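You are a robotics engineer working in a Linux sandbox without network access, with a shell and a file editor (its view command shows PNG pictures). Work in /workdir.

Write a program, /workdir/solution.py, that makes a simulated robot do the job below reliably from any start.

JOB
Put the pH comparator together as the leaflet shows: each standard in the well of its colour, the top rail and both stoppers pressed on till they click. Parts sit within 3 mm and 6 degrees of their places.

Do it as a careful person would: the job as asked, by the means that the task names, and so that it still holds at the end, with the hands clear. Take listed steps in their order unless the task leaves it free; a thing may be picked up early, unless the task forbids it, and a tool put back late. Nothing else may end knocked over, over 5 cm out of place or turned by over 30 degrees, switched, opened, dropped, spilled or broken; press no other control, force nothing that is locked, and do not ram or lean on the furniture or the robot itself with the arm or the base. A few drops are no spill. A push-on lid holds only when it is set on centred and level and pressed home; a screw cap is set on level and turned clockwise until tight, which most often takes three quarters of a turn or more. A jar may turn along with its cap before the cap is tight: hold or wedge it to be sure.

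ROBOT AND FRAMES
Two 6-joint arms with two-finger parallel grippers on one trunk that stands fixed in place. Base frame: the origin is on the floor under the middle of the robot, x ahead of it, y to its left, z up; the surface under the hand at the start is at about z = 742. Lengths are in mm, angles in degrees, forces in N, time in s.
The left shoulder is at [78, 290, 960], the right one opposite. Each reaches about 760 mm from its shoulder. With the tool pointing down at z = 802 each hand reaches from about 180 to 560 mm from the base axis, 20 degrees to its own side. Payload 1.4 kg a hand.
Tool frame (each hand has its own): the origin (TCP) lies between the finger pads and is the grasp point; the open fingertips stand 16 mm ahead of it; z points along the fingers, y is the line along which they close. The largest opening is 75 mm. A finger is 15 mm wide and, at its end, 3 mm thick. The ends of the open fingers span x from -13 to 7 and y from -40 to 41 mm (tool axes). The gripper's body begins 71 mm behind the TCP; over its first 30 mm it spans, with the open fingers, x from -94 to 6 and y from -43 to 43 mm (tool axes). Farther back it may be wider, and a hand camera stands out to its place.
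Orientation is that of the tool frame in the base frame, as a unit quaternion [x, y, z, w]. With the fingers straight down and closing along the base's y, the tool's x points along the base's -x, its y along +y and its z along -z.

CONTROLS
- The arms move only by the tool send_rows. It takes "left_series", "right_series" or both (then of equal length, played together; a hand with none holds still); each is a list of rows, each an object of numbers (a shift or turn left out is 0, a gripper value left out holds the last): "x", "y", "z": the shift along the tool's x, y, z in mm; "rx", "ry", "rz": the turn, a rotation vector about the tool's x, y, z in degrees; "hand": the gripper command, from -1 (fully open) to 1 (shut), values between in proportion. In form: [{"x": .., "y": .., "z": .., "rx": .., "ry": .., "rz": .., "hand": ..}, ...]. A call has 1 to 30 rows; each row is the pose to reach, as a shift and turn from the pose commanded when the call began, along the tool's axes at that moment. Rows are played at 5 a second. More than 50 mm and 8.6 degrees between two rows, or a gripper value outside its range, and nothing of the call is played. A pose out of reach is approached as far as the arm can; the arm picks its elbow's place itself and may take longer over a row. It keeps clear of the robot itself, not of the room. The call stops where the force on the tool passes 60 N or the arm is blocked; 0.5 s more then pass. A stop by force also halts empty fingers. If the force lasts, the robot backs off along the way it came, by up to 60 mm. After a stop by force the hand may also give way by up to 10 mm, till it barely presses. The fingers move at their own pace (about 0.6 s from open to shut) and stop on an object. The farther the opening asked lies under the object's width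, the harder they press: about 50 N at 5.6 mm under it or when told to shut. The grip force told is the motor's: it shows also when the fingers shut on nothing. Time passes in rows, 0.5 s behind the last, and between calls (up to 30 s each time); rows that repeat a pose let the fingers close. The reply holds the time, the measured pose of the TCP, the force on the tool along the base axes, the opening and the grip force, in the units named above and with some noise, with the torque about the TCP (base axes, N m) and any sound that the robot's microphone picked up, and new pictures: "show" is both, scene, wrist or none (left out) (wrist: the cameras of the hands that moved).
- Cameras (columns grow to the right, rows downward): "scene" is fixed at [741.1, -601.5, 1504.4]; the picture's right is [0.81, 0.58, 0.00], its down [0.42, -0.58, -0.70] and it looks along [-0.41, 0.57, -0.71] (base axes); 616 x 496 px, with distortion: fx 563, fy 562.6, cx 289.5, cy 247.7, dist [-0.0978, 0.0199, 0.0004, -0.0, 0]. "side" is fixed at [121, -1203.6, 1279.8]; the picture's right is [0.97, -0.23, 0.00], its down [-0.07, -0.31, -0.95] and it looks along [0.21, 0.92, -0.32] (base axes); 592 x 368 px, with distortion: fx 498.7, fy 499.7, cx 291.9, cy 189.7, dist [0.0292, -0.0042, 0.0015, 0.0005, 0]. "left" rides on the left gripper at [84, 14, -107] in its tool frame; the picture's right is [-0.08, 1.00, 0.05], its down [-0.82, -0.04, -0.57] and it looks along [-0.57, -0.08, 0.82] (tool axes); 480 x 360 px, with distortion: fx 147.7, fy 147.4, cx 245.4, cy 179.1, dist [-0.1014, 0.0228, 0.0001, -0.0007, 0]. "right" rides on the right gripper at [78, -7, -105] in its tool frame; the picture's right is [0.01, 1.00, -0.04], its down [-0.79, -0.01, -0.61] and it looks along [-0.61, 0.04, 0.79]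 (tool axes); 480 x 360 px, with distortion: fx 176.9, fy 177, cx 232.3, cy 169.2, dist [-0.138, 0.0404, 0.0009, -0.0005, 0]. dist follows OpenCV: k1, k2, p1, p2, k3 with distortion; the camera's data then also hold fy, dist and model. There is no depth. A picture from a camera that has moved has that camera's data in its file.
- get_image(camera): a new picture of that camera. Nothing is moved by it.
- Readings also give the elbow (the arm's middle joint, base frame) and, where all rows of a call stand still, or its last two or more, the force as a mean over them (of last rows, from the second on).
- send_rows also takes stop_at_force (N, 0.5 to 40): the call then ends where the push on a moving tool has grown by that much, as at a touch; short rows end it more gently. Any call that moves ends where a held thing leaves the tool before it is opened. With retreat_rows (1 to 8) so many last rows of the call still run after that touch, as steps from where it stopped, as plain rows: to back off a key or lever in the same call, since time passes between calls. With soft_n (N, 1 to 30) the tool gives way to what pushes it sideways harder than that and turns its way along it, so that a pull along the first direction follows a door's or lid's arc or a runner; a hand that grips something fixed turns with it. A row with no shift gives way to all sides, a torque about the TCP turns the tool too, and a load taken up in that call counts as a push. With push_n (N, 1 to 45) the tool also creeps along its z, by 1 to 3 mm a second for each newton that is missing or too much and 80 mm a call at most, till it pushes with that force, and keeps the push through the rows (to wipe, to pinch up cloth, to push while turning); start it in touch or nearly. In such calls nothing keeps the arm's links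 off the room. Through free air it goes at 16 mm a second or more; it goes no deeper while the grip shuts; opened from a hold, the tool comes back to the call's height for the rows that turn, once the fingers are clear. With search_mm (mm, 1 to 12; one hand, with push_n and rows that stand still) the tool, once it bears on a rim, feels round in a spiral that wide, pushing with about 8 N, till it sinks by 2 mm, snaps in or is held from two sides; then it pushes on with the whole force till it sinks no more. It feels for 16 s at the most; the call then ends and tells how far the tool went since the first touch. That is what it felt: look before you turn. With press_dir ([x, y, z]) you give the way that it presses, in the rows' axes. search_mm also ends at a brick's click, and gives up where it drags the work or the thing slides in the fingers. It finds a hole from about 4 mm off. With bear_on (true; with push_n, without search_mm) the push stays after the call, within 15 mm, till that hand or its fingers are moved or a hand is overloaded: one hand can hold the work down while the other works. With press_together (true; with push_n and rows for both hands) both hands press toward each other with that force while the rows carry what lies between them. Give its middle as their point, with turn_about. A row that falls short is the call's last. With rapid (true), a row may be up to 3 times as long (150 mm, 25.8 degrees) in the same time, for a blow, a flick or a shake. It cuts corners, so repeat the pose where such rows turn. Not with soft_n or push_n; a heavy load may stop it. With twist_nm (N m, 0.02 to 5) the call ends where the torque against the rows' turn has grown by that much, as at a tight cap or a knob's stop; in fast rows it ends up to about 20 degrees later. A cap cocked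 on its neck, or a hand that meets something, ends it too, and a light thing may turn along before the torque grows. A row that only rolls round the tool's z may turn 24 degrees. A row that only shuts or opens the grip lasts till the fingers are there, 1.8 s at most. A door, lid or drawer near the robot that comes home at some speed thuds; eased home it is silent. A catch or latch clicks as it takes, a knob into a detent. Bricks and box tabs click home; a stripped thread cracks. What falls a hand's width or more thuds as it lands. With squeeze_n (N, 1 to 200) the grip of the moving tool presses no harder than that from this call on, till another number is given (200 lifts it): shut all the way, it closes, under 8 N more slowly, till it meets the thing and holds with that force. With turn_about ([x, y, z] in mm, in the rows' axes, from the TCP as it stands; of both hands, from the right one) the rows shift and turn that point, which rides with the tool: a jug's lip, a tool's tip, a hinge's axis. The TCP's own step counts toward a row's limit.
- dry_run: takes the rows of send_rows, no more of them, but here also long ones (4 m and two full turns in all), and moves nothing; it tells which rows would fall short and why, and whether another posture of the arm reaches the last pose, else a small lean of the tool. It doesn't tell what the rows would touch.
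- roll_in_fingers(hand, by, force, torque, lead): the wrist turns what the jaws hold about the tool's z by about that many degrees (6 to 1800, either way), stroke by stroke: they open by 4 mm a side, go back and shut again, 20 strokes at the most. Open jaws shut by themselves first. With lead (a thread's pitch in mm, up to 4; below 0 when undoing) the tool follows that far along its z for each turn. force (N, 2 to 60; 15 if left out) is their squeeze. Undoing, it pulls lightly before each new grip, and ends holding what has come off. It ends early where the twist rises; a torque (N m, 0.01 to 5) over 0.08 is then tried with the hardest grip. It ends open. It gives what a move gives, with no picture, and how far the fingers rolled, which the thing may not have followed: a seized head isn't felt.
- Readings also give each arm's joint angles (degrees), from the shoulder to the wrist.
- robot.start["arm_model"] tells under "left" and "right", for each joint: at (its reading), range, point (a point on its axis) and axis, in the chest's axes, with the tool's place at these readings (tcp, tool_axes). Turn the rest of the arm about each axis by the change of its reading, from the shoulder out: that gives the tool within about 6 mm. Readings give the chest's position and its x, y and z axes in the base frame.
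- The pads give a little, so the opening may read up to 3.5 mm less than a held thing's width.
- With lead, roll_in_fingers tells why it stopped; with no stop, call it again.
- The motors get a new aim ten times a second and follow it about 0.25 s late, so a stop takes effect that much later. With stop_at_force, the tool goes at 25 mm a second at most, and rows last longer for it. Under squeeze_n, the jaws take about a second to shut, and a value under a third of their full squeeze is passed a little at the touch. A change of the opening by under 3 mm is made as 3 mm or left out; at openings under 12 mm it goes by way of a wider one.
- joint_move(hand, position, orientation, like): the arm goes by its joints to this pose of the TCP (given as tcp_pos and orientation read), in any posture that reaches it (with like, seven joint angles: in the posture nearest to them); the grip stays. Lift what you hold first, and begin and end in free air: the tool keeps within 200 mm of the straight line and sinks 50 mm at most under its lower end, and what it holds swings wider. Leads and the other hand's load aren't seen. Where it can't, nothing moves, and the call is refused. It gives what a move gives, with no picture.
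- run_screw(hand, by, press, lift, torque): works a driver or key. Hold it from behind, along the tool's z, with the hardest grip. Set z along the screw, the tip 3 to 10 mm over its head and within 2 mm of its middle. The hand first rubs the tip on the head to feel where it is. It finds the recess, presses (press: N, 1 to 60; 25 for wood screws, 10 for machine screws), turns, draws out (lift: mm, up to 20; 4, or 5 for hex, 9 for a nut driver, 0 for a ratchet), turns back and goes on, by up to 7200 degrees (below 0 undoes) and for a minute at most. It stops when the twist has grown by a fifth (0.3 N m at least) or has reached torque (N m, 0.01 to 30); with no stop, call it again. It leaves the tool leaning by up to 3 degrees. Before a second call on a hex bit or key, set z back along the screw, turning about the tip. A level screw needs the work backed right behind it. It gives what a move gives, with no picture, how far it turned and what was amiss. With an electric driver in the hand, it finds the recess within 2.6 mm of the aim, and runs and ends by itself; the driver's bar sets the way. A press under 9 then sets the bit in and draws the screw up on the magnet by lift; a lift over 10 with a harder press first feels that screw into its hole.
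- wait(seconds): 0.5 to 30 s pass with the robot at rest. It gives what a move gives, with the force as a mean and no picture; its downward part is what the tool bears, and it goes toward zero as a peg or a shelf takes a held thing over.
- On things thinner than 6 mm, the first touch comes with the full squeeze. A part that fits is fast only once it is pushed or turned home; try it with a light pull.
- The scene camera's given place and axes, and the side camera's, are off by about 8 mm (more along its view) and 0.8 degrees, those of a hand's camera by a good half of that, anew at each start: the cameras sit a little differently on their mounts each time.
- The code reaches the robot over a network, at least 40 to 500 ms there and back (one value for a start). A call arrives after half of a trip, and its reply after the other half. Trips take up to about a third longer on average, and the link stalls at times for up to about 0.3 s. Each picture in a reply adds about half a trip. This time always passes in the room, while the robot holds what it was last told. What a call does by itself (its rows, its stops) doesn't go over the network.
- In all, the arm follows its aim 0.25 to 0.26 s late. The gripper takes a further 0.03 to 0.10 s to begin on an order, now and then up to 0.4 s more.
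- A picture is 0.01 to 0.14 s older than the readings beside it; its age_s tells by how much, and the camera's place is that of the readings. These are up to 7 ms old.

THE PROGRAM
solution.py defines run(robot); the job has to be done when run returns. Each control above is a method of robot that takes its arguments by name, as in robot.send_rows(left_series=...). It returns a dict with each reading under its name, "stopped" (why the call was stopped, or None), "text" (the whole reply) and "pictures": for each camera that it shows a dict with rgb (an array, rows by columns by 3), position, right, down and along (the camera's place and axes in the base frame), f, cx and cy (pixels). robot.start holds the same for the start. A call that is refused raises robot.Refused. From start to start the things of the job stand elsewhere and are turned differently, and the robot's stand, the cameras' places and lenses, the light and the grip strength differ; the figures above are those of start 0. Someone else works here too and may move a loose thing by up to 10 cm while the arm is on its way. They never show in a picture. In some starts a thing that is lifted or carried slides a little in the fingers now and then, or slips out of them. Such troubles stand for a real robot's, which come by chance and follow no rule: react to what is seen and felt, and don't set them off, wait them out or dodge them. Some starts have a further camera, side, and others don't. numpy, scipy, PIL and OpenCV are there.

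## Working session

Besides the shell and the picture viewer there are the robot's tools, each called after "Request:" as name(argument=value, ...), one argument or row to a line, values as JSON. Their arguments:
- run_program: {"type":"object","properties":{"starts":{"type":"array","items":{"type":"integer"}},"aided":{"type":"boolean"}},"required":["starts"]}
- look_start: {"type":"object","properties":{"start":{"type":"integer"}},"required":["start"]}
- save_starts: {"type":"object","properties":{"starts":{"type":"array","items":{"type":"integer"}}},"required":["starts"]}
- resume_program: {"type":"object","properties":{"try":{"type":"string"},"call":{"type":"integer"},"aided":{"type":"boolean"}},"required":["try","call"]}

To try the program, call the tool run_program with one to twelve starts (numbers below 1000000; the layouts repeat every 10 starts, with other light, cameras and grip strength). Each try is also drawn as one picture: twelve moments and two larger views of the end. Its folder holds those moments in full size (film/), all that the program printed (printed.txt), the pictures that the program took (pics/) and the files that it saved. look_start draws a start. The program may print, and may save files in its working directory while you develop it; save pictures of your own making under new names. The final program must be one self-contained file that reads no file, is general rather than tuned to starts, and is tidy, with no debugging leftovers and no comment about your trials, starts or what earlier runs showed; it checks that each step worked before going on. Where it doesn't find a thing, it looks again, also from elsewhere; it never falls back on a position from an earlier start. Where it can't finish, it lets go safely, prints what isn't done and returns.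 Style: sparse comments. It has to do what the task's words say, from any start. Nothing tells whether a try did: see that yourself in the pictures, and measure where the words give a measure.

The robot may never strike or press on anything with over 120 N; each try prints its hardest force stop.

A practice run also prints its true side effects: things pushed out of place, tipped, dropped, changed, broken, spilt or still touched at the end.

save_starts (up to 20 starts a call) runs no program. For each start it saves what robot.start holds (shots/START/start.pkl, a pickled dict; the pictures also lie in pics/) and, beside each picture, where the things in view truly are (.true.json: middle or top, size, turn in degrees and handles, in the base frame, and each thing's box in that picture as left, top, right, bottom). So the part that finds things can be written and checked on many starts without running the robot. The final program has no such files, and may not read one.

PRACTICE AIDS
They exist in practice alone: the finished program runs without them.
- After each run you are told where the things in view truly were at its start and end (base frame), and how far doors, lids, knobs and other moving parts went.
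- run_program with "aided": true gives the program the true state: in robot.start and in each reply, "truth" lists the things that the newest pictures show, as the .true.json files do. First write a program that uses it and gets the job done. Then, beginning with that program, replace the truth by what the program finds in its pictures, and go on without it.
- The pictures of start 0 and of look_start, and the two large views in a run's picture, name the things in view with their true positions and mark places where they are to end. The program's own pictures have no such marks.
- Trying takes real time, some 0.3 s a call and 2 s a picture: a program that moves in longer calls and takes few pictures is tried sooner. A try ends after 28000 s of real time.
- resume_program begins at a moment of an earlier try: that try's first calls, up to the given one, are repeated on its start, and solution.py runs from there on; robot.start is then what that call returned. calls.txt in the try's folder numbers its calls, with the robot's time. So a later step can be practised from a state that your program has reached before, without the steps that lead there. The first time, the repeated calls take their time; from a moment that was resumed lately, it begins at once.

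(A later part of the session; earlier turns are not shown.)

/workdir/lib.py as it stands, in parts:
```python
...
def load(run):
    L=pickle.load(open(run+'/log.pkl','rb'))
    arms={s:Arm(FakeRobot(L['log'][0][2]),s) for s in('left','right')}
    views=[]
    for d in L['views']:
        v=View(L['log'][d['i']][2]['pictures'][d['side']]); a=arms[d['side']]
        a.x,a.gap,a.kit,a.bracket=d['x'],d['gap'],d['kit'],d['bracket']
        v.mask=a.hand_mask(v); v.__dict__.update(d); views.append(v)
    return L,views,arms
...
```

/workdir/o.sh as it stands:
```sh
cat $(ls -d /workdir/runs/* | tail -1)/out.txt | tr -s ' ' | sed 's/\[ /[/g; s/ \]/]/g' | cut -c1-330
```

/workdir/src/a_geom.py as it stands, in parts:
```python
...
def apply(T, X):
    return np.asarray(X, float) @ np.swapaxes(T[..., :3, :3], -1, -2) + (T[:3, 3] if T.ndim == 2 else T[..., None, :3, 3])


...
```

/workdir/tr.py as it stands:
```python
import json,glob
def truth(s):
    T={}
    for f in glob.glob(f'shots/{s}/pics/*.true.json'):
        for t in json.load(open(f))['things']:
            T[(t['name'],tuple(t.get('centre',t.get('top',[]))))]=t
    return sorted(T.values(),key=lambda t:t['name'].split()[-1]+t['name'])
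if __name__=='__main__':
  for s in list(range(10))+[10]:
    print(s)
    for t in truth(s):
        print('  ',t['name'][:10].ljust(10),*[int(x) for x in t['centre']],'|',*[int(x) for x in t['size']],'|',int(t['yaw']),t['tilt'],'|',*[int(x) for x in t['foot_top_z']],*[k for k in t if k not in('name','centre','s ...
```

```bash
cd /workdir; sh o.sh; cat > t.py <<'E'
from lib import *
import collections,re
N=pickle.load(open(sorted(glob.glob('runs/*'))[-1]+'/log.pkl','rb'))['notes']
print(collections.Counter(re.sub(r'[-\d.]+','',n[4])[:150] for n in N).most_common(5))
A=np.array([[*apply(T,B[:3,3])*[1,1 if s=='left' else -1,1],*apply(T,[-90,0,-80])*[1,1 if s=='left' else -1,1],*q[1:4],'body' in t] for s,T,q,B,t in N])
bad=A[A[:,-1]>0];good=A[A[:,-1]==0]; print(len(bad))
m=lambda A:np.minimum(A[:,0],A[:,3])
print(bad[np.argsort(-m(bad))[:12]].astype(int)); print(good[np.argsort(m(good))[:12]].astype(int))
E
python3 t.py
```

```text
1 1 1 [0.75 0.94 1.47] [-0.1 -0. 0.3 -0. 0. 0.1] [0.1 0.2 0.38 0.19 0.1 0.08]
1 2 1 [0.37 0.55 0.81] [-0.1 0. 0. 0.1 0.1 0.1] [0.05 0.12 0.22 0.2 0.13 0.07]
1 4 1 [0.49 0.5 0.79] [-0.1 -0. 0.1 0.1 0.1 0.1] [0.02 0.12 0.17 0.19 0.07 0.05]
1 8 1 [0.19 0.41 0.81] [-0.1 0. 0. 0.1 0.1 0.1] [0.08 0.13 0.17 0.13 0.13 0.08]
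2 2 1 [0.83 0.61 0.42] [-0.1 0.2 0.1 0.2 0.1 0.] [0.06 0.19 0.31 0.22 0.11 0.1]
2 4 1 [0.27 0.27 0.44] [-0.1 -0. 0.1 0. 0.1 0.1] [0.07 0.1 0.21 0.14 0.17 0.09]
2 8 1 [0.63 0.41 1.6] [-0.1 0.1 0.1 -0. -0. 0.] [0.04 0.22 0.14 0.11 0.05 0.11]
2 6 2 [0.72 0.67 1.53] [-0.1 0.1 0. 0.1 0.2 0.1] [0.05 0.15 0.28 0.21 0.09 0.09]
3 4 1 [0.58 0.46 0.92] [-0.1 0.1 -0. 0.2 0. 0.1] [0.04 0.11 0.25 0.21 0.09 0.08]
1 1 1 [0.7 0.67 0.49] [0. 0. 0.3 0. -0.1 -0.2] [0.06 0.22 0.38 0.29 0.12 0.12]
1 2 1 [1.01 0.54 1.43] [0.1 0.1 0.2 0.1 -0. -0.2] [0.05 0.25 0.22 0.23 0.09 0.09]
1 4 1 [0.87 0.75 1.67] [0. 0.1 0.1 0.2 -0. -0.1] [0.06 0.16 0.33 0.23 0.11 0.09]
1 8 1 [1.05 0.41 1.71] [0.1 0.1 0.2 0. 0. -0.2] [0.06 0.17 0.24 0.17 0.13 0.1]
2 2 1 [0.65 0.6 0.67] [0. 0.3 -0. 0.3 -0. -0.2] [0.08 0.16 0.26 0.12 0.1 0.12]
2 4 1 [0.76 0.3 0.75] [0.1 0.1 -0. 0.3 -0.1 -0.1] [0.07 0.14 0.17 0.2 0.11 0.05]
2 8 1 [0.78 0.3 1.77] [0. 0.2 0.2 0.1 -0.1 -0.1] [0.07 0.22 0.31 0.29 0.13 0.04]
2 6 2 [0.35 0.28 0.47] [0.1 0. 0. 0.2 0. -0.1] [0.05 0.09 0.16 0.13 0.08 0.05]
3 4 1 [0.49 0.33 0.69] [0. -0. 0.3 0. -0.1 -0.2] [0.05 0.1 0.22 0.17 0.07 0.07]
[('every row is in reach', 429), ("right hand would fall short: row  (row : the arm would meet the robot's body; short by  mm and  degrees; no clear posture reaches the last pose from h", 36), ("left hand would fall short: row  (row : the arm would meet the robot's body; short by  mm and  degrees; no clear posture reaches the last pose from he", 26), ("left hand would fall short: row  (row : the arm would meet the robot's body; short by  mm and  degrees; another posture of the arm reaches the last po", 6), ("right hand would fall short: row  (row : the arm would meet the robot's body; short by  mm and  degrees; another posture of the arm reaches the last p", 3)]
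71
[[ 230  192  772  230   64  880   20  160  -40    1]
 [ 237  363  860  225  199  825   11  157   12    1]
 [ 250    8  943  214 -138  871   52   69   73    1]
 [ 211  213  932  220   46  912    7  132   39    1]
 [ 201  203  890  235   40  866   17  133   29    1]
 [ 201  409  776  337  436  871   21  160  -42    1]
 [ 197  441  911  229  289  847    0  158   24    1]
 [ 237  291  863  194  448  937   -9  153   33    1]
 [ 233  424  870  194  258  818    7  166    4    1]
 [ 194  368  814  344  415  872   12  154  -14    1]
 [ 193  144  937  198  304  887  -16  159   35    1]
 [ 262  262  861  192  411  895   -1  153   32    1]]
[[  49  505  829  175  570  937    1  153   -7    0]
 [  60  561  914  223  505  957    1  133   43    0]
 [  65  121  933  208   82 1030  -18  139   34    0]
 [  70  637  882  234  653  913   26  111   33    0]
 [  70   76  914  211  114 1016   -5  133   53    0]
 [  76  -75  947  216   25  993   19  102   66    0]
 [  77  640  942  232  620 1028   14  105   52    0]
 [  86  -87  989  248  -53 1021   27   83   68    0]
 [  90  171 1000  259  212 1038  -26  135   59    0]
 [  90  564  918  217  581 1026   -3  132   23    0]
 [  91  -56  906  257 -114  934   34   92   42    0]
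 [  92  420  871  240  383  942  -27  163   23    0]]
```

```bash
cd /workdir && ls && wc -l src/*.py && cat b.sh o.sh && cat src/a_geom.py src/b_kit.py
```

```text
__pycache__
b.sh
dev
fit0.pkl
lib.py
mont.py
o.sh
pics
runs
shots
solution.py
src
start0
t.py
t2.py
t3.py
t4.py
tr.py
up.py
v
  187 src/a_geom.py
   41 src/b_kit.py
  183 src/c_vis.py
   58 src/c_wfind.py
  311 src/d_arm.py
   79 src/e_plan.py
  246 src/f_job.py
   29 src/x_exp.py
   10 src/x_full.py
   47 src/z_dev.py
 1191 total
cd /workdir; cat src/[a-w]_*.py src/${1:-x_exp}.py src/z_dev.py > solution.py; python3 -m py_compile solution.py
cat $(ls -d /workdir/runs/* | tail -1)/out.txt | tr -s ' ' | sed 's/\[ /[/g; s/ \]/]/g' | cut -c1-330
"""Assemble the pH comparator with two soft arms guided by their hand cameras.

All planning is done in the kit's frame: the origin lies on the board under the green well, x points
from the wells to the screen's slot, y toward the red well, z up. The wells are 30 units apart, so a
unit is about a millimetre; each arm measures the true scale along with its own errors.
"""
import itertools

import cv2
import numpy as np
from numpy.linalg import inv, norm
from scipy.linalg import block_diag
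from scipy.spatial.transform import Rotation

DOWN = np.diag([-1.0, 1.0, -1.0])
UP = np.array([0.0, 0.0, 1.0])


class Trouble(Exception):
    """A step did not work out."""


# ---------------------------------------------------------------- geometry

def pose(p=(0, 0, 0), R=np.eye(3)):
    p, R = np.asarray(p, float), np.asarray(R, float)
    T = np.zeros(np.broadcast_shapes(p.shape[:-1], R.shape[:-2]) + (4, 4))
    T[..., :3, :3], T[..., :3, 3], T[..., 3, 3] = R, p, 1
    return T


def apply(T, X):
    return np.asarray(X, float) @ np.swapaxes(T[..., :3, :3], -1, -2) + (T[:3, 3] if T.ndim == 2 else T[..., None, :3, 3])


def turn(vector):
    return cv2.Rodrigues(np.radians(np.asarray(vector, float)))[0]


def about(axis, angle):
    a = np.radians(angle)
    R = np.zeros(np.shape(a) + (3, 3))
    i, j = (axis + 1) % 3, (axis + 2) % 3
    R[..., axis, axis] = 1
    R[..., i, i] = R[..., j, j] = np.cos(a)
    R[..., j, i] = np.sin(a)
    R[..., i, j] = -R[..., j, i]
    return R


def aim(yaw, pitch=0.0, roll=0.0):
    """Tool orientation with the fingers down, swung by pitch toward the heading yaw."""
    return about(2, yaw) @ about(1, -np.asarray(pitch)) @ about(0, roll) @ DOWN


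def nudged(T, v):
    return pose(T[:3, 3] + v[:3], turn(v[3:]) @ T[:3, :3])


def shifted(T, d):
    return pose(T[..., :3, 3] + d, T[..., :3, :3])


def offset(A, B):
    """The shift and turn that take pose B to pose A."""
    return np.r_[A[:3, 3] - B[:3, 3], Rotation.from_matrix(A[:3, :3] @ B[:3, :3].T).as_rotvec(degrees=True)]


def heading(v):
    return np.degrees(np.arctan2(v[..., 1], v[..., 0]))


def tilt(T):
    return np.degrees(np.arccos(np.clip(T[..., 2, 2], -1, 1)))


def wrap(a, period=360):
    return (a + period / 2) % period - period / 2


def grid(*axes):
    return np.array(list(itertools.product(*axes)), float).T


def jacobian(f, x, h=1e-3):
    r = f(x)
    return r, np.array([(f(x + h * e) - r) / h for e in np.eye(len(x))]).T


def circle(centre, r, n):
    """Edge samples: each row holds a point and the edge's direction there."""
    a = (np.arange(n) + 0.5) * 2 * np.pi / n
    return np.c_[centre + r * np.c_[np.cos(a), np.sin(a), 0 * a], -np.sin(a), np.cos(a), 0 * a]


def line(a, b, spacing):
    a, d = np.array(a, float), np.subtract(b, a)
    n = max(1, int(round(norm(d) / spacing)))
    return np.c_[a + (np.arange(n)[:, None] + 0.5) / n * d, np.tile(d / norm(d), (n, 1))]


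def rectangle(x0, x1, y0, y1, z, spacing):
    c = [(x0, y0, z), (x1, y0, z), (x1, y1, z), (x0, y1, z)]
    return np.concatenate([line(c[i - 1], c[i], spacing) for i in range(4)])


class Box:
    def __init__(self, x0, x1, y0, y1, z0, z1):
        self.lo, self.hi = np.array([x0, y0, z0], float), np.array([x1, y1, z1], float)

    def distance(self, X):
        d = np.maximum(self.lo - X, X - self.hi)
        return norm(np.maximum(d, 0), axis=-1) + np.minimum(d.max(-1), 0)

    def hides(self, eye, X, grow):
        d = eye - X + 1e-9
        a, b = (self.lo - grow - X) / d, (self.hi + grow - X) / d
        return np.maximum(np.minimum(a, b).max(-1), 0) < np.minimum(np.maximum(a, b).min(-1), 1)

    def edges(self, eye, spacing):
        (x0, y0, z0), (x1, y1, z1) = self.lo, self.hi
        return np.concatenate([rectangle(x0, x1, y0, y1, z, spacing) for z in (z0, z1)]
                              + [line((x, y, z0), (x, y, z1), spacing) for x in (x0, x1) for y in (y0, y1)])


class Cylinder:
    def __init__(self, r, z0, z1, y=0.0):
        self.r, self.z0, self.z1, self.c = r, z0, z1, np.array([0.0, y])
        self.lo, self.hi = np.array([-r, y - r, z0]), np.array([r, y + r, z1])

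    def distance(self, X):
        a = norm(X[..., :2] - self.c, axis=-1) - self.r
        b = np.maximum(self.z0 - X[..., 2], X[..., 2] - self.z1)
        return np.hypot(np.maximum(a, 0), np.maximum(b, 0)) + np.minimum(np.maximum(a, b), 0)

    def hides(self, eye, X, grow):
        d = eye - X + 1e-9
        a, b = (self.z0 - grow - X[..., 2]) / d[..., 2], (self.z1 + grow - X[..., 2]) / d[..., 2]
        lo, hi = np.maximum(np.minimum(a, b), 0), np.minimum(np.maximum(a, b), 1)
        e, d = X[..., :2] - self.c, d[..., :2]
        t = np.clip(-(e * d).sum(-1) / (d * d).sum(-1), lo, hi)
        return (lo < hi) & (norm(e + t[..., None] * d, axis=-1) < self.r + grow)

    def edges(self, eye, spacing):
        out = [circle((*self.c, z), self.r, max(8, int(6.3 * self.r / spacing))) for z in (self.z0, self.z1)]
        d = eye[:2] - self.c
        for side in (-1, 1):
            a = np.arctan2(d[1], d[0]) + side * np.arccos(min(1, self.r / (norm(d) + 1e-9)))
            e = self.c + self.r * np.array([np.cos(a), np.sin(a)])
            out.append(line((*e, self.z0), (*e, self.z1), spacing))
        return np.concatenate(out)


class Thing:
    """A rigid body of boxes and cylinders; T is its pose, or None while it is not found."""

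    def __init__(self, name, solids, marks=(), spacing=2.5, T=None):
        self.name, self.kind = name, name.split()[-1]
        self.solids, self.marks, self.spacing, self.T = solids, list(marks), spacing, T
        self.radius, self.length, self.height = np.max([s.hi for s in solids], axis=0)
        self.round = self.radius == self.length
        self.feet = np.outer((-1, 1), (0, self.length - self.radius, 0))
        self.corners = grid((-self.radius, self.radius), (-self.length, self.length), (0, self.height)).T

    @property
    def middle(self):
        return apply(self.T, UP * self.height / 2)

    def at(self, T):
        return Thing(self.name, self.solids, self.marks, self.spacing, T)

    def distance(self, X):
        X = apply(inv(self.T), X)
        return np.min([s.distance(X) for s in self.solids], axis=0)

    def hides(self, eye, X, grow):
        back = inv(self.T)
        eye, X = apply(back, eye), apply(back, X)
        return np.any([s.hides(eye, X, grow) for s in self.solids], axis=0)

    def edges(self, eye):
        """The edge samples, in the body's own frame, that it doesn't hide from eye."""
        eye = apply(inv(self.T), eye)
        E = np.concatenate([s.edges(eye, self.spacing) for s in self.solids] + self.marks)
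        return E[~np.any([s.hides(eye, E[:, :3], -0.25) for s in self.solids], axis=0)]


# ---------------------------------------------------------------- the kit

HUES = {"purple": 279, "blue": 227, "teal": 180, "green": 117, "yellow": 49, "orange": 20, "red": 358}
RINGS = np.array([(0, 30 * i, 26.0) for i in range(-3, 4)])
TABLE_Z = -7.7
BOARD = Box(-194.1, 113.1, -354.3, 354.3, TABLE_Z, 0)
# The racks, cell holder, rail rests and screen clips that are part of the board.
RACKS = Thing(
    "work board",
    [Box(-171.1, 25.1, 284.8, 313.2, 0, 14.4), Box(-171.1, -30.8, 224.1, 252.5, 0, 14.4),
     Box(-98.7, -0.3, -217.7, -184.5, 0, 12.7)]
    + [Box(-156.9, -119.9, y - 5.6, y + 5.6, 0, 11.4) for y in (98.2, -60.9)]
    + [Box(-165.5, -148.1, y - 7.2, y + 7.2, 0, 16) for y in (-179.7, -310.4)],
    [circle((56.1 * k - 157.2, y, 14.4), 7.4, 10) for y, n in ((299, 4), (238.3, 3)) for k in range(n)]
    + [circle((x, -201.1, 12.7), 9.7, 12) for x in (-82.3, -16.8)] + [rectangle(-194.1, 113.1, -354.3, 354.3, 0, 14)],
    spacing=7, T=pose())
BLOCK = Thing(
    "comparator block",
    [Box(-58.8, -17.6, -126.1, 126.1, 0, 20), Box(-17.6, 27.1, -126.1, 126.1, 0, 25.5),
     Cylinder(8.1, 25.5, 66.4, -116.1), Cylinder(8.1, 25.5, 66.4, 116.1)],
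    [circle(c, r, n) for c in RINGS for r, n in ((7.0, 12), (11.1, 16))]
    + [circle((-40.3, y, 20), r, 16) for y, r in ((-67.4, 13.4), (14.9, 9.6), (74.8, 9.6))]
    + [circle((0, y, 66.4), 4.1, 8) for y in (-116.1, 116.1)]
    + [rectangle(13.2, 17.7, -101.9, 101.9, 25.5, 10), line((-10.6, -105, 26), (-10.6, 105, 26), 10)],
    spacing=7, T=pose())
SAFE_Z = 95
SHAPES = {
    "screen": ([Box(-1.85, 1.85, -100.5, 100.5, 0, 56.1)], [], 5),
    "standard": ([Cylinder(6.85, 0, 44.5), Cylinder(6.95, 44.5, 57.2)], [], 2.5),
    "rail": ([Box(-9.15, 9.15, -125, 125, 8.7, 20.2), Cylinder(3.7, 0, 8.7, -116.1), Cylinder(3.7, 0, 8.7, 116.1)], [], 4),
    "cell": ([Cylinder(9.2, 0, 48.3)], [], 2.5),
    "stopper": ([Cylinder(7.3, 0, 7.2), Cylinder(10.15, 7.2, 18.5)], [], 2.5),
    "bottle": ([Cylinder(12.8, 0, 36.6), Cylinder(7.25, 41.8, 54.1)], [], 2.5),
}

# The finger's outline, station by station: z, x from, x to, thickness (tool frame, mm).
FINGER = np.array([[16, -2, 6, 2.5], [5, -10, 6, 4.5], [-6, -18, 6, 7], [-35, -39, 7, 16],
                   [-53, -55, 7, 23], [-60, -90, 7, 24], [-71, -90, 7, 24]])
TIP = np.array([2.0, 0, 16])
```

```bash
cd /workdir && cat src/c_vis.py src/c_wfind.py
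```

```text
# ---------------------------------------------------------------- pictures

class View:
    """A picture with its lens; T is the camera's pose."""

    def __init__(self, picture):
        self.image = picture["rgb"].astype(np.float32)
        self.size = np.array(self.image.shape[1::-1])
        self.f = np.array([picture["f"], picture.get("fy", picture["f"])])
        self.c = np.array([picture["cx"], picture["cy"]])
        self.dist = np.array(picture.get("dist", np.zeros(5)))
        axes = np.c_[picture["right"], picture["down"], picture["along"]]
        self.T = pose(picture["position"], Rotation.from_matrix(axes).as_matrix())
        self.mask = np.zeros(self.image.shape[:2], np.uint8)
        r = np.linspace(0, 4, 400)
        bent = r * (1 + self.dist[0] * r ** 2 + self.dist[1] * r ** 4 + self.dist[4] * r ** 6)
        n = np.argmax((np.gradient(bent) <= 0) | (bent * self.f[0] > 0.55 * norm(self.size)) | (r == 4))
        self.radii = bent[:n], r[:n]

    @property
    def eye(self):
        return self.T[:3, 3]

    def lens(self, X):
        z = np.maximum(X[..., 2], 1e-3)
        x, y = X[..., 0] / z, X[..., 1] / z
        valid = x * x + y * y <= self.radii[1][-1] ** 2
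        r = np.minimum(x * x + y * y, self.radii[1][-1] ** 2)
        k1, k2, p1, p2, k3 = self.dist
        g = 1 + r * (k1 + r * (k2 + r * k3))
        return np.stack([x * g + valid * (2 * p1 * x * y + p2 * (r + 2 * x * x)),
                         y * g + valid * (p1 * (r + 2 * y * y) + 2 * p2 * x * y)], -1) * self.f + self.c

    def project(self, X, T=None):
        T = self.T if T is None else T
        return self.lens((X - T[:3, 3]) @ T[:3, :3])

    def on_plane(self, u, z):
        v = (np.asarray(u, float) - self.c) / self.f
        r = norm(v, axis=-1, keepdims=True) + 1e-9
        d = np.concatenate([v * np.interp(r, *self.radii) / r, np.ones_like(r)], -1) @ self.T[:3, :3].T
        return self.eye + d * (z - self.eye[2]) / d[..., 2:]

    def sample(self, u, image=None):
        image = self.image if image is None else image
        n = u.size // 2
        flat = np.zeros((n // 1000 + 1, 1000, 2), np.float32)
        flat.reshape(-1, 2)[:n] = np.clip(u.reshape(-1, 2), -9, 9999)
        out = cv2.remap(image, flat, None, cv2.INTER_LINEAR, borderMode=cv2.BORDER_REPLICATE)
        return out.reshape(-1, *image.shape[2:])[:n].reshape(u.shape[:-1] + image.shape[2:])

    def clear(self, u, margin=2):
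        return ((u > margin) & (u < self.size - 1 - margin)).all(-1) & (self.sample(u, self.mask) == 0)

    def sees(self, X, things):
        seen = self.clear(self.project(X))
        for thing in things:
            seen &= ~thing.hides(self.eye, X, 1.0 if thing.kind in SHAPES else -0.3)
        return seen

    def across(self, X, along):
        """The pixels of edge samples and the normals to the edges there."""
        u = self.project(X)
        t = self.project(X + 0.2 * along) - u
        return u, t[..., ::-1] * [1, -1] / (norm(t, axis=-1, keepdims=True) + 1e-9)

    def contrast(self, u, n):
        """How clearly, from 0 to 1, an edge with normal n passes through pixel u."""
        g = norm(self.sample(u + n) - self.sample(u - n), axis=-1)
        return self.clear(u) * g / (g + 30)

    def match(self, X, along, reach):
        """Seek edges across the projected samples: their pixels, normals and strengths from 0 to 1."""
        u, n = self.across(X, along)
        t = n[:, ::-1] * [-1, 1]
        k = np.arange(-reach - 1.5, reach + 1.51, 0.5)
        across = u[:, None] + k[:, None] * n[:, None]
        I = sum(self.sample(across + s * t[:, None]) for s in (-0.7, 0, 0.7)) / 3
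        g = norm(I[:, 4:] + I[:, 3:-1] - I[:, 1:-3] - I[:, :-4], axis=2) / 5.2
        k = k[3:-3]
        peak = (g[:, 1:-1] >= g[:, :-2]) & (g[:, 1:-1] > g[:, 2:])
        score = peak * np.sqrt(g[:, 1:-1]) * np.exp(-0.5 * (k / reach) ** 2)
        i, j = np.arange(len(X)), score.argmax(1)
        a, b, c = g[i, j], g[i, j + 1], g[i, j + 2]
        d = np.clip(k[j] + 0.25 * (a - c) / np.minimum(a - 2 * b + c, -1e-6), -reach, reach)
        return u + n * d[:, None], n, peak.any(1) * np.clip((b - 1.5) / 6, 0, 1)


class Matches:
    """The edges of one thing as found in one view."""

    def __init__(self, view, thing, others, reach):
        E = thing.edges(view.eye)
        E = E[view.sees(apply(thing.T, E[:, :3]), others)]
        self.view, self.X = view, E[:, :3]
        self.u, self.n, self.strength = view.match(apply(thing.T, self.X), E[:, 3:] @ thing.T[:3, :3].T, reach)
        self.weight = self.strength / (1 + (self.miss(thing.T) / (0.22 * reach)) ** 2)

    def miss(self, T, camera=None):
        return ((self.view.project(apply(T, self.X), camera) - self.u) * self.n).sum(1)

    def residual(self, T, camera=None):
        return self.miss(T, camera) * np.sqrt(self.weight) / 0.6


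def locate_camera(view, spread, block, parts, thorough):
    """Fit view.T, whose covariance is spread, and the block's place on the board to their edges.

    Returns what the picture tells about the camera, as an information matrix and vector, or None.
    """
    T0, B0 = view.T, block.T

    def poses(v):
        return nudged(B0, np.r_[v[6:8], 0, 0, 0, v[8]]), nudged(T0, v[:6])

    def settle(reaches, slid, points=(), pixels=()):
        prior, v = inv(block_diag(spread, block.spread + np.diag([slid, slid, slid / 3]) ** 2)), np.zeros(9)

        def solve(residual):
            r, A = jacobian(lambda x: residual(*poses(x)).ravel(), v)
            return v - np.linalg.solve(A.T @ A + prior, A.T @ r + prior @ v), A.T @ A + prior

        for _ in range(4 if len(points) else 0):
            v = solve(lambda B, T: view.project(apply(B, points), T) - pixels)[0]
        for reach in reaches:
            B, view.T = poses(v)
            a, b = Matches(view, block.at(B), parts + [RACKS], reach), Matches(view, RACKS, parts + [block.at(B)], reach)
            v, info = solve(lambda B, T: np.r_[a.residual(B, T), b.residual(RACKS.T, T)])
        view.T = T0
        support = min((a.weight.sum() + b.weight.sum()) / (len(a.X) + len(b.X) + 20), (a.weight.sum() + 50) / (len(a.X) + 50))
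        return support - 0.02 * (slid > 0), v, inv(info)

    fits, wide = [settle((3, 2, 2), 0)], (6, 5, 4, 3, 2, 2, 2)
    if thorough or fits[0][0] < 0.5:
        E = block.edges(view.eye)
        E = E[view.clear(view.project(apply(B0, E[:, :3])))]
        if len(E) > 100:
            u, n = view.across(apply(B0, E[:, :3]), E[:, 3:] @ B0[:3, :3].T)
            shifts = grid(*[np.arange(-15, 16, 1.5)] * 2).T
            best = shifts[view.contrast(u + shifts[:, None], n).sum(1).argmax()]
            fits.append(settle(wide, 0 if thorough else 5, E[::20, :3], u[::20] + best))
    if thorough or max(fit[0] for fit in fits) < 0.45:
        rings = find_rings(view, apply(B0, RINGS[3]), 170, range(-30, 31, 2))
        fits.append(settle(wide, 50 if rings and not thorough else 0, RINGS[list(rings)], list(rings.values())))
    view.support, v, spreads = max(fits, key=lambda fit: fit[0])
    if view.support < (0.42 if thorough else 0.35):
        view.support = 0
        return None
    (block.T, view.T), block.spread = poses(v), spreads[6:, 6:] + np.diag([0.1, 0.1, 0.03]) ** 2
    return inv(spreads[:6, :6]) - inv(spread), inv(spreads[:6, :6]) @ v[:6]


def hue_strength(rgb, hue):
    a, b = rgb[..., 0] - (rgb[..., 1] + rgb[..., 2]) / 2, 0.866 * (rgb[..., 1] - rgb[..., 2])
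    c, s = float(np.cos(np.radians(hue))), float(np.sin(np.radians(hue)))
    return np.maximum(0, a * c + b * s - 1.3 * np.abs(b * c - a * s))


def find_rings(view, centre, half, yaws):
    """Seek the row of coloured wells on the level plane round centre: {ring's index: pixel}."""
    step, pad = 1.5, 90
    g = np.arange(-half, half, step)
    u = view.project(np.stack(np.broadcast_arrays(centre[0] + g[:, None], centre[1] + g, centre[2]), -1))
    top = view.sample(u) * view.clear(u)[..., None]
    r = np.hypot(*np.mgrid[-12:13, -12:13]) * step
    ring, rest = np.exp(-0.5 * ((r - 9.5) / 2.5) ** 2), 2.0 * (r < 4) + ((r > 14) & (r < 18))
    maps = [cv2.filter2D(hue_strength(top, h), -1, ring / ring.sum() - rest / rest.sum()) for h in HUES.values()]
    soft = [np.pad(np.sqrt(np.maximum(cv2.dilate(m, np.ones((3, 3))), 0)), pad) for m in maps]
    best, n = -1, len(g)
    for yaw, pitch in itertools.product(np.radians(yaws), np.arange(26, 36)):
        steps = np.round(np.arange(-3, 4)[:, None] * pitch / step * [-np.sin(yaw), np.cos(yaw)]).astype(int)
        total = sum(m[pad + i:pad + i + n, pad + j:pad + j + n] for m, (i, j) in zip(soft, steps))
        if total.max() > best:
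            best, cells = total.max(), np.unravel_index(total.argmax(), total.shape) + steps
    rings = {}
    for k, (i, j) in enumerate(cells):
        if 3 <= min(i, j) and max(i, j) < n - 3:
            near = maps[k][i - 3:i + 4, j - 3:j + 4]
            if near.max() > 4:
                rings[k] = u[i - 3:i + 4, j - 3:j + 4].reshape(-1, 2)[near.argmax()]
    return rings if len(rings) >= 5 else {}


def edge_map(views, z, xs, ys):
    """The edges that the views agree on at height z, each as strength * exp(2i * direction of its normal)."""
    total, weight = np.zeros((len(xs), len(ys)), np.complex64), np.full((len(xs), len(ys)), 0.03, np.float32)
    for view in views:
        i, j = (np.flatnonzero(abs(g - e) < 1.3 * view.eye[2]) for g, e in zip((xs, ys), view.eye))
        i, j = i[:len(i) // 5 * 5], j[:len(j) // 5 * 5]
        if len(i) and len(j):
            X = np.stack(np.broadcast_arrays(xs[i[2::5], None], ys[j[2::5]], z), -1)
            u, far = view.project(X), norm(view.eye - X, axis=-1)
            w = view.clear(u, 6) * ((view.eye[2] - z) / far) ** 2 * (200 / far) ** 2
            w = w * cv2.erode((w > 0).astype(np.uint8), None, borderValue=0)
            u, w = (cv2.resize(a.astype(np.float32), (len(j), len(i))) for a in (u, w))
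            top = cv2.remap(view.image, u, None, cv2.INTER_LINEAR)
            g = np.square(cv2.Sobel(top, -1, 0, 1) + 1j * cv2.Sobel(top, -1, 1, 0)).sum(-1)
            window = np.s_[i[0]:i[-1] + 1, j[0]:j[-1] + 1]
            total[window] += w * g / (abs(g) + 50 ** 2)
            weight[window] += w
    return total / weight


def outline_peaks(edges, outline, yaws, count):
    """The best places for a level outline in an edge map: (score, row, column, yaw)."""
    best, angle = np.zeros(edges.shape, np.float32), np.zeros(edges.shape)
    half = int(abs(outline[:, :2]).max() * 1.1) + 2
    for yaw in yaws:
        R, kernel = about(2, yaw), np.zeros((2 * half + 1,) * 2, np.complex64)
        cells = np.round(outline[:, :3] @ R.T).astype(int) + half
        np.add.at(kernel, (cells[:, 0], cells[:, 1]), -np.exp(2j * np.radians(heading(outline[:, 3:]) + yaw)))
        score = sum(cv2.filter2D(f(edges).copy(), -1, f(kernel).copy()) for f in (np.real, np.imag)) / len(outline)
        angle[score > best], best = yaw, np.maximum(best, score)
    i, j = np.nonzero((best == cv2.dilate(best, np.ones((15, 15)))) & (best > 0.08))
    return sorted(zip(best[i, j], i, j, angle[i, j]), reverse=True)[:count]


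def fit_pose(thing, views, others, doubt, reaches=(3, 2, 2), axes=None):
    """Fit a thing to the views. doubt is how far it may shift along and turn about axes. Returns pose and support."""
    axes = pose(thing.T[:3, 3]) if axes is None else axes
    local, prior, v = inv(axes) @ thing.T, np.diag(np.maximum(doubt, 1e-3) ** -2.0), np.zeros(6)
    for reach in reaches:
        found = [Matches(view, thing.at(axes @ nudged(pose(), v) @ local), others, reach) for view in views]
        r, A = jacobian(lambda x: np.concatenate([m.residual(axes @ nudged(pose(), x) @ local) for m in found]), v)
        v = v - np.linalg.solve(A.T @ A + prior, A.T @ r + prior @ v)
    return axes @ nudged(pose(), v) @ local, sum(m.weight.sum() for m in found) / (len(r) + 10)


def colour(views, thing, z, others):
    """The median colour of a thing's side at height z, or of its top."""
    found = []
    for view in views:
        eye = apply(inv(thing.T), view.eye) - z * UP
        toward = eye * [1, thing.round, 0]
        toward /= norm(toward) + 1e-9
        if z >= thing.height or toward @ eye > 0.3 * norm(eye):
            X = apply(thing.T, [z * UP + toward * thing.radius * (z < thing.height)])
            found += list(view.sample(view.project(X))[view.sees(X, others)])
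    return np.median(found, axis=0) if found else np.zeros(3)
```

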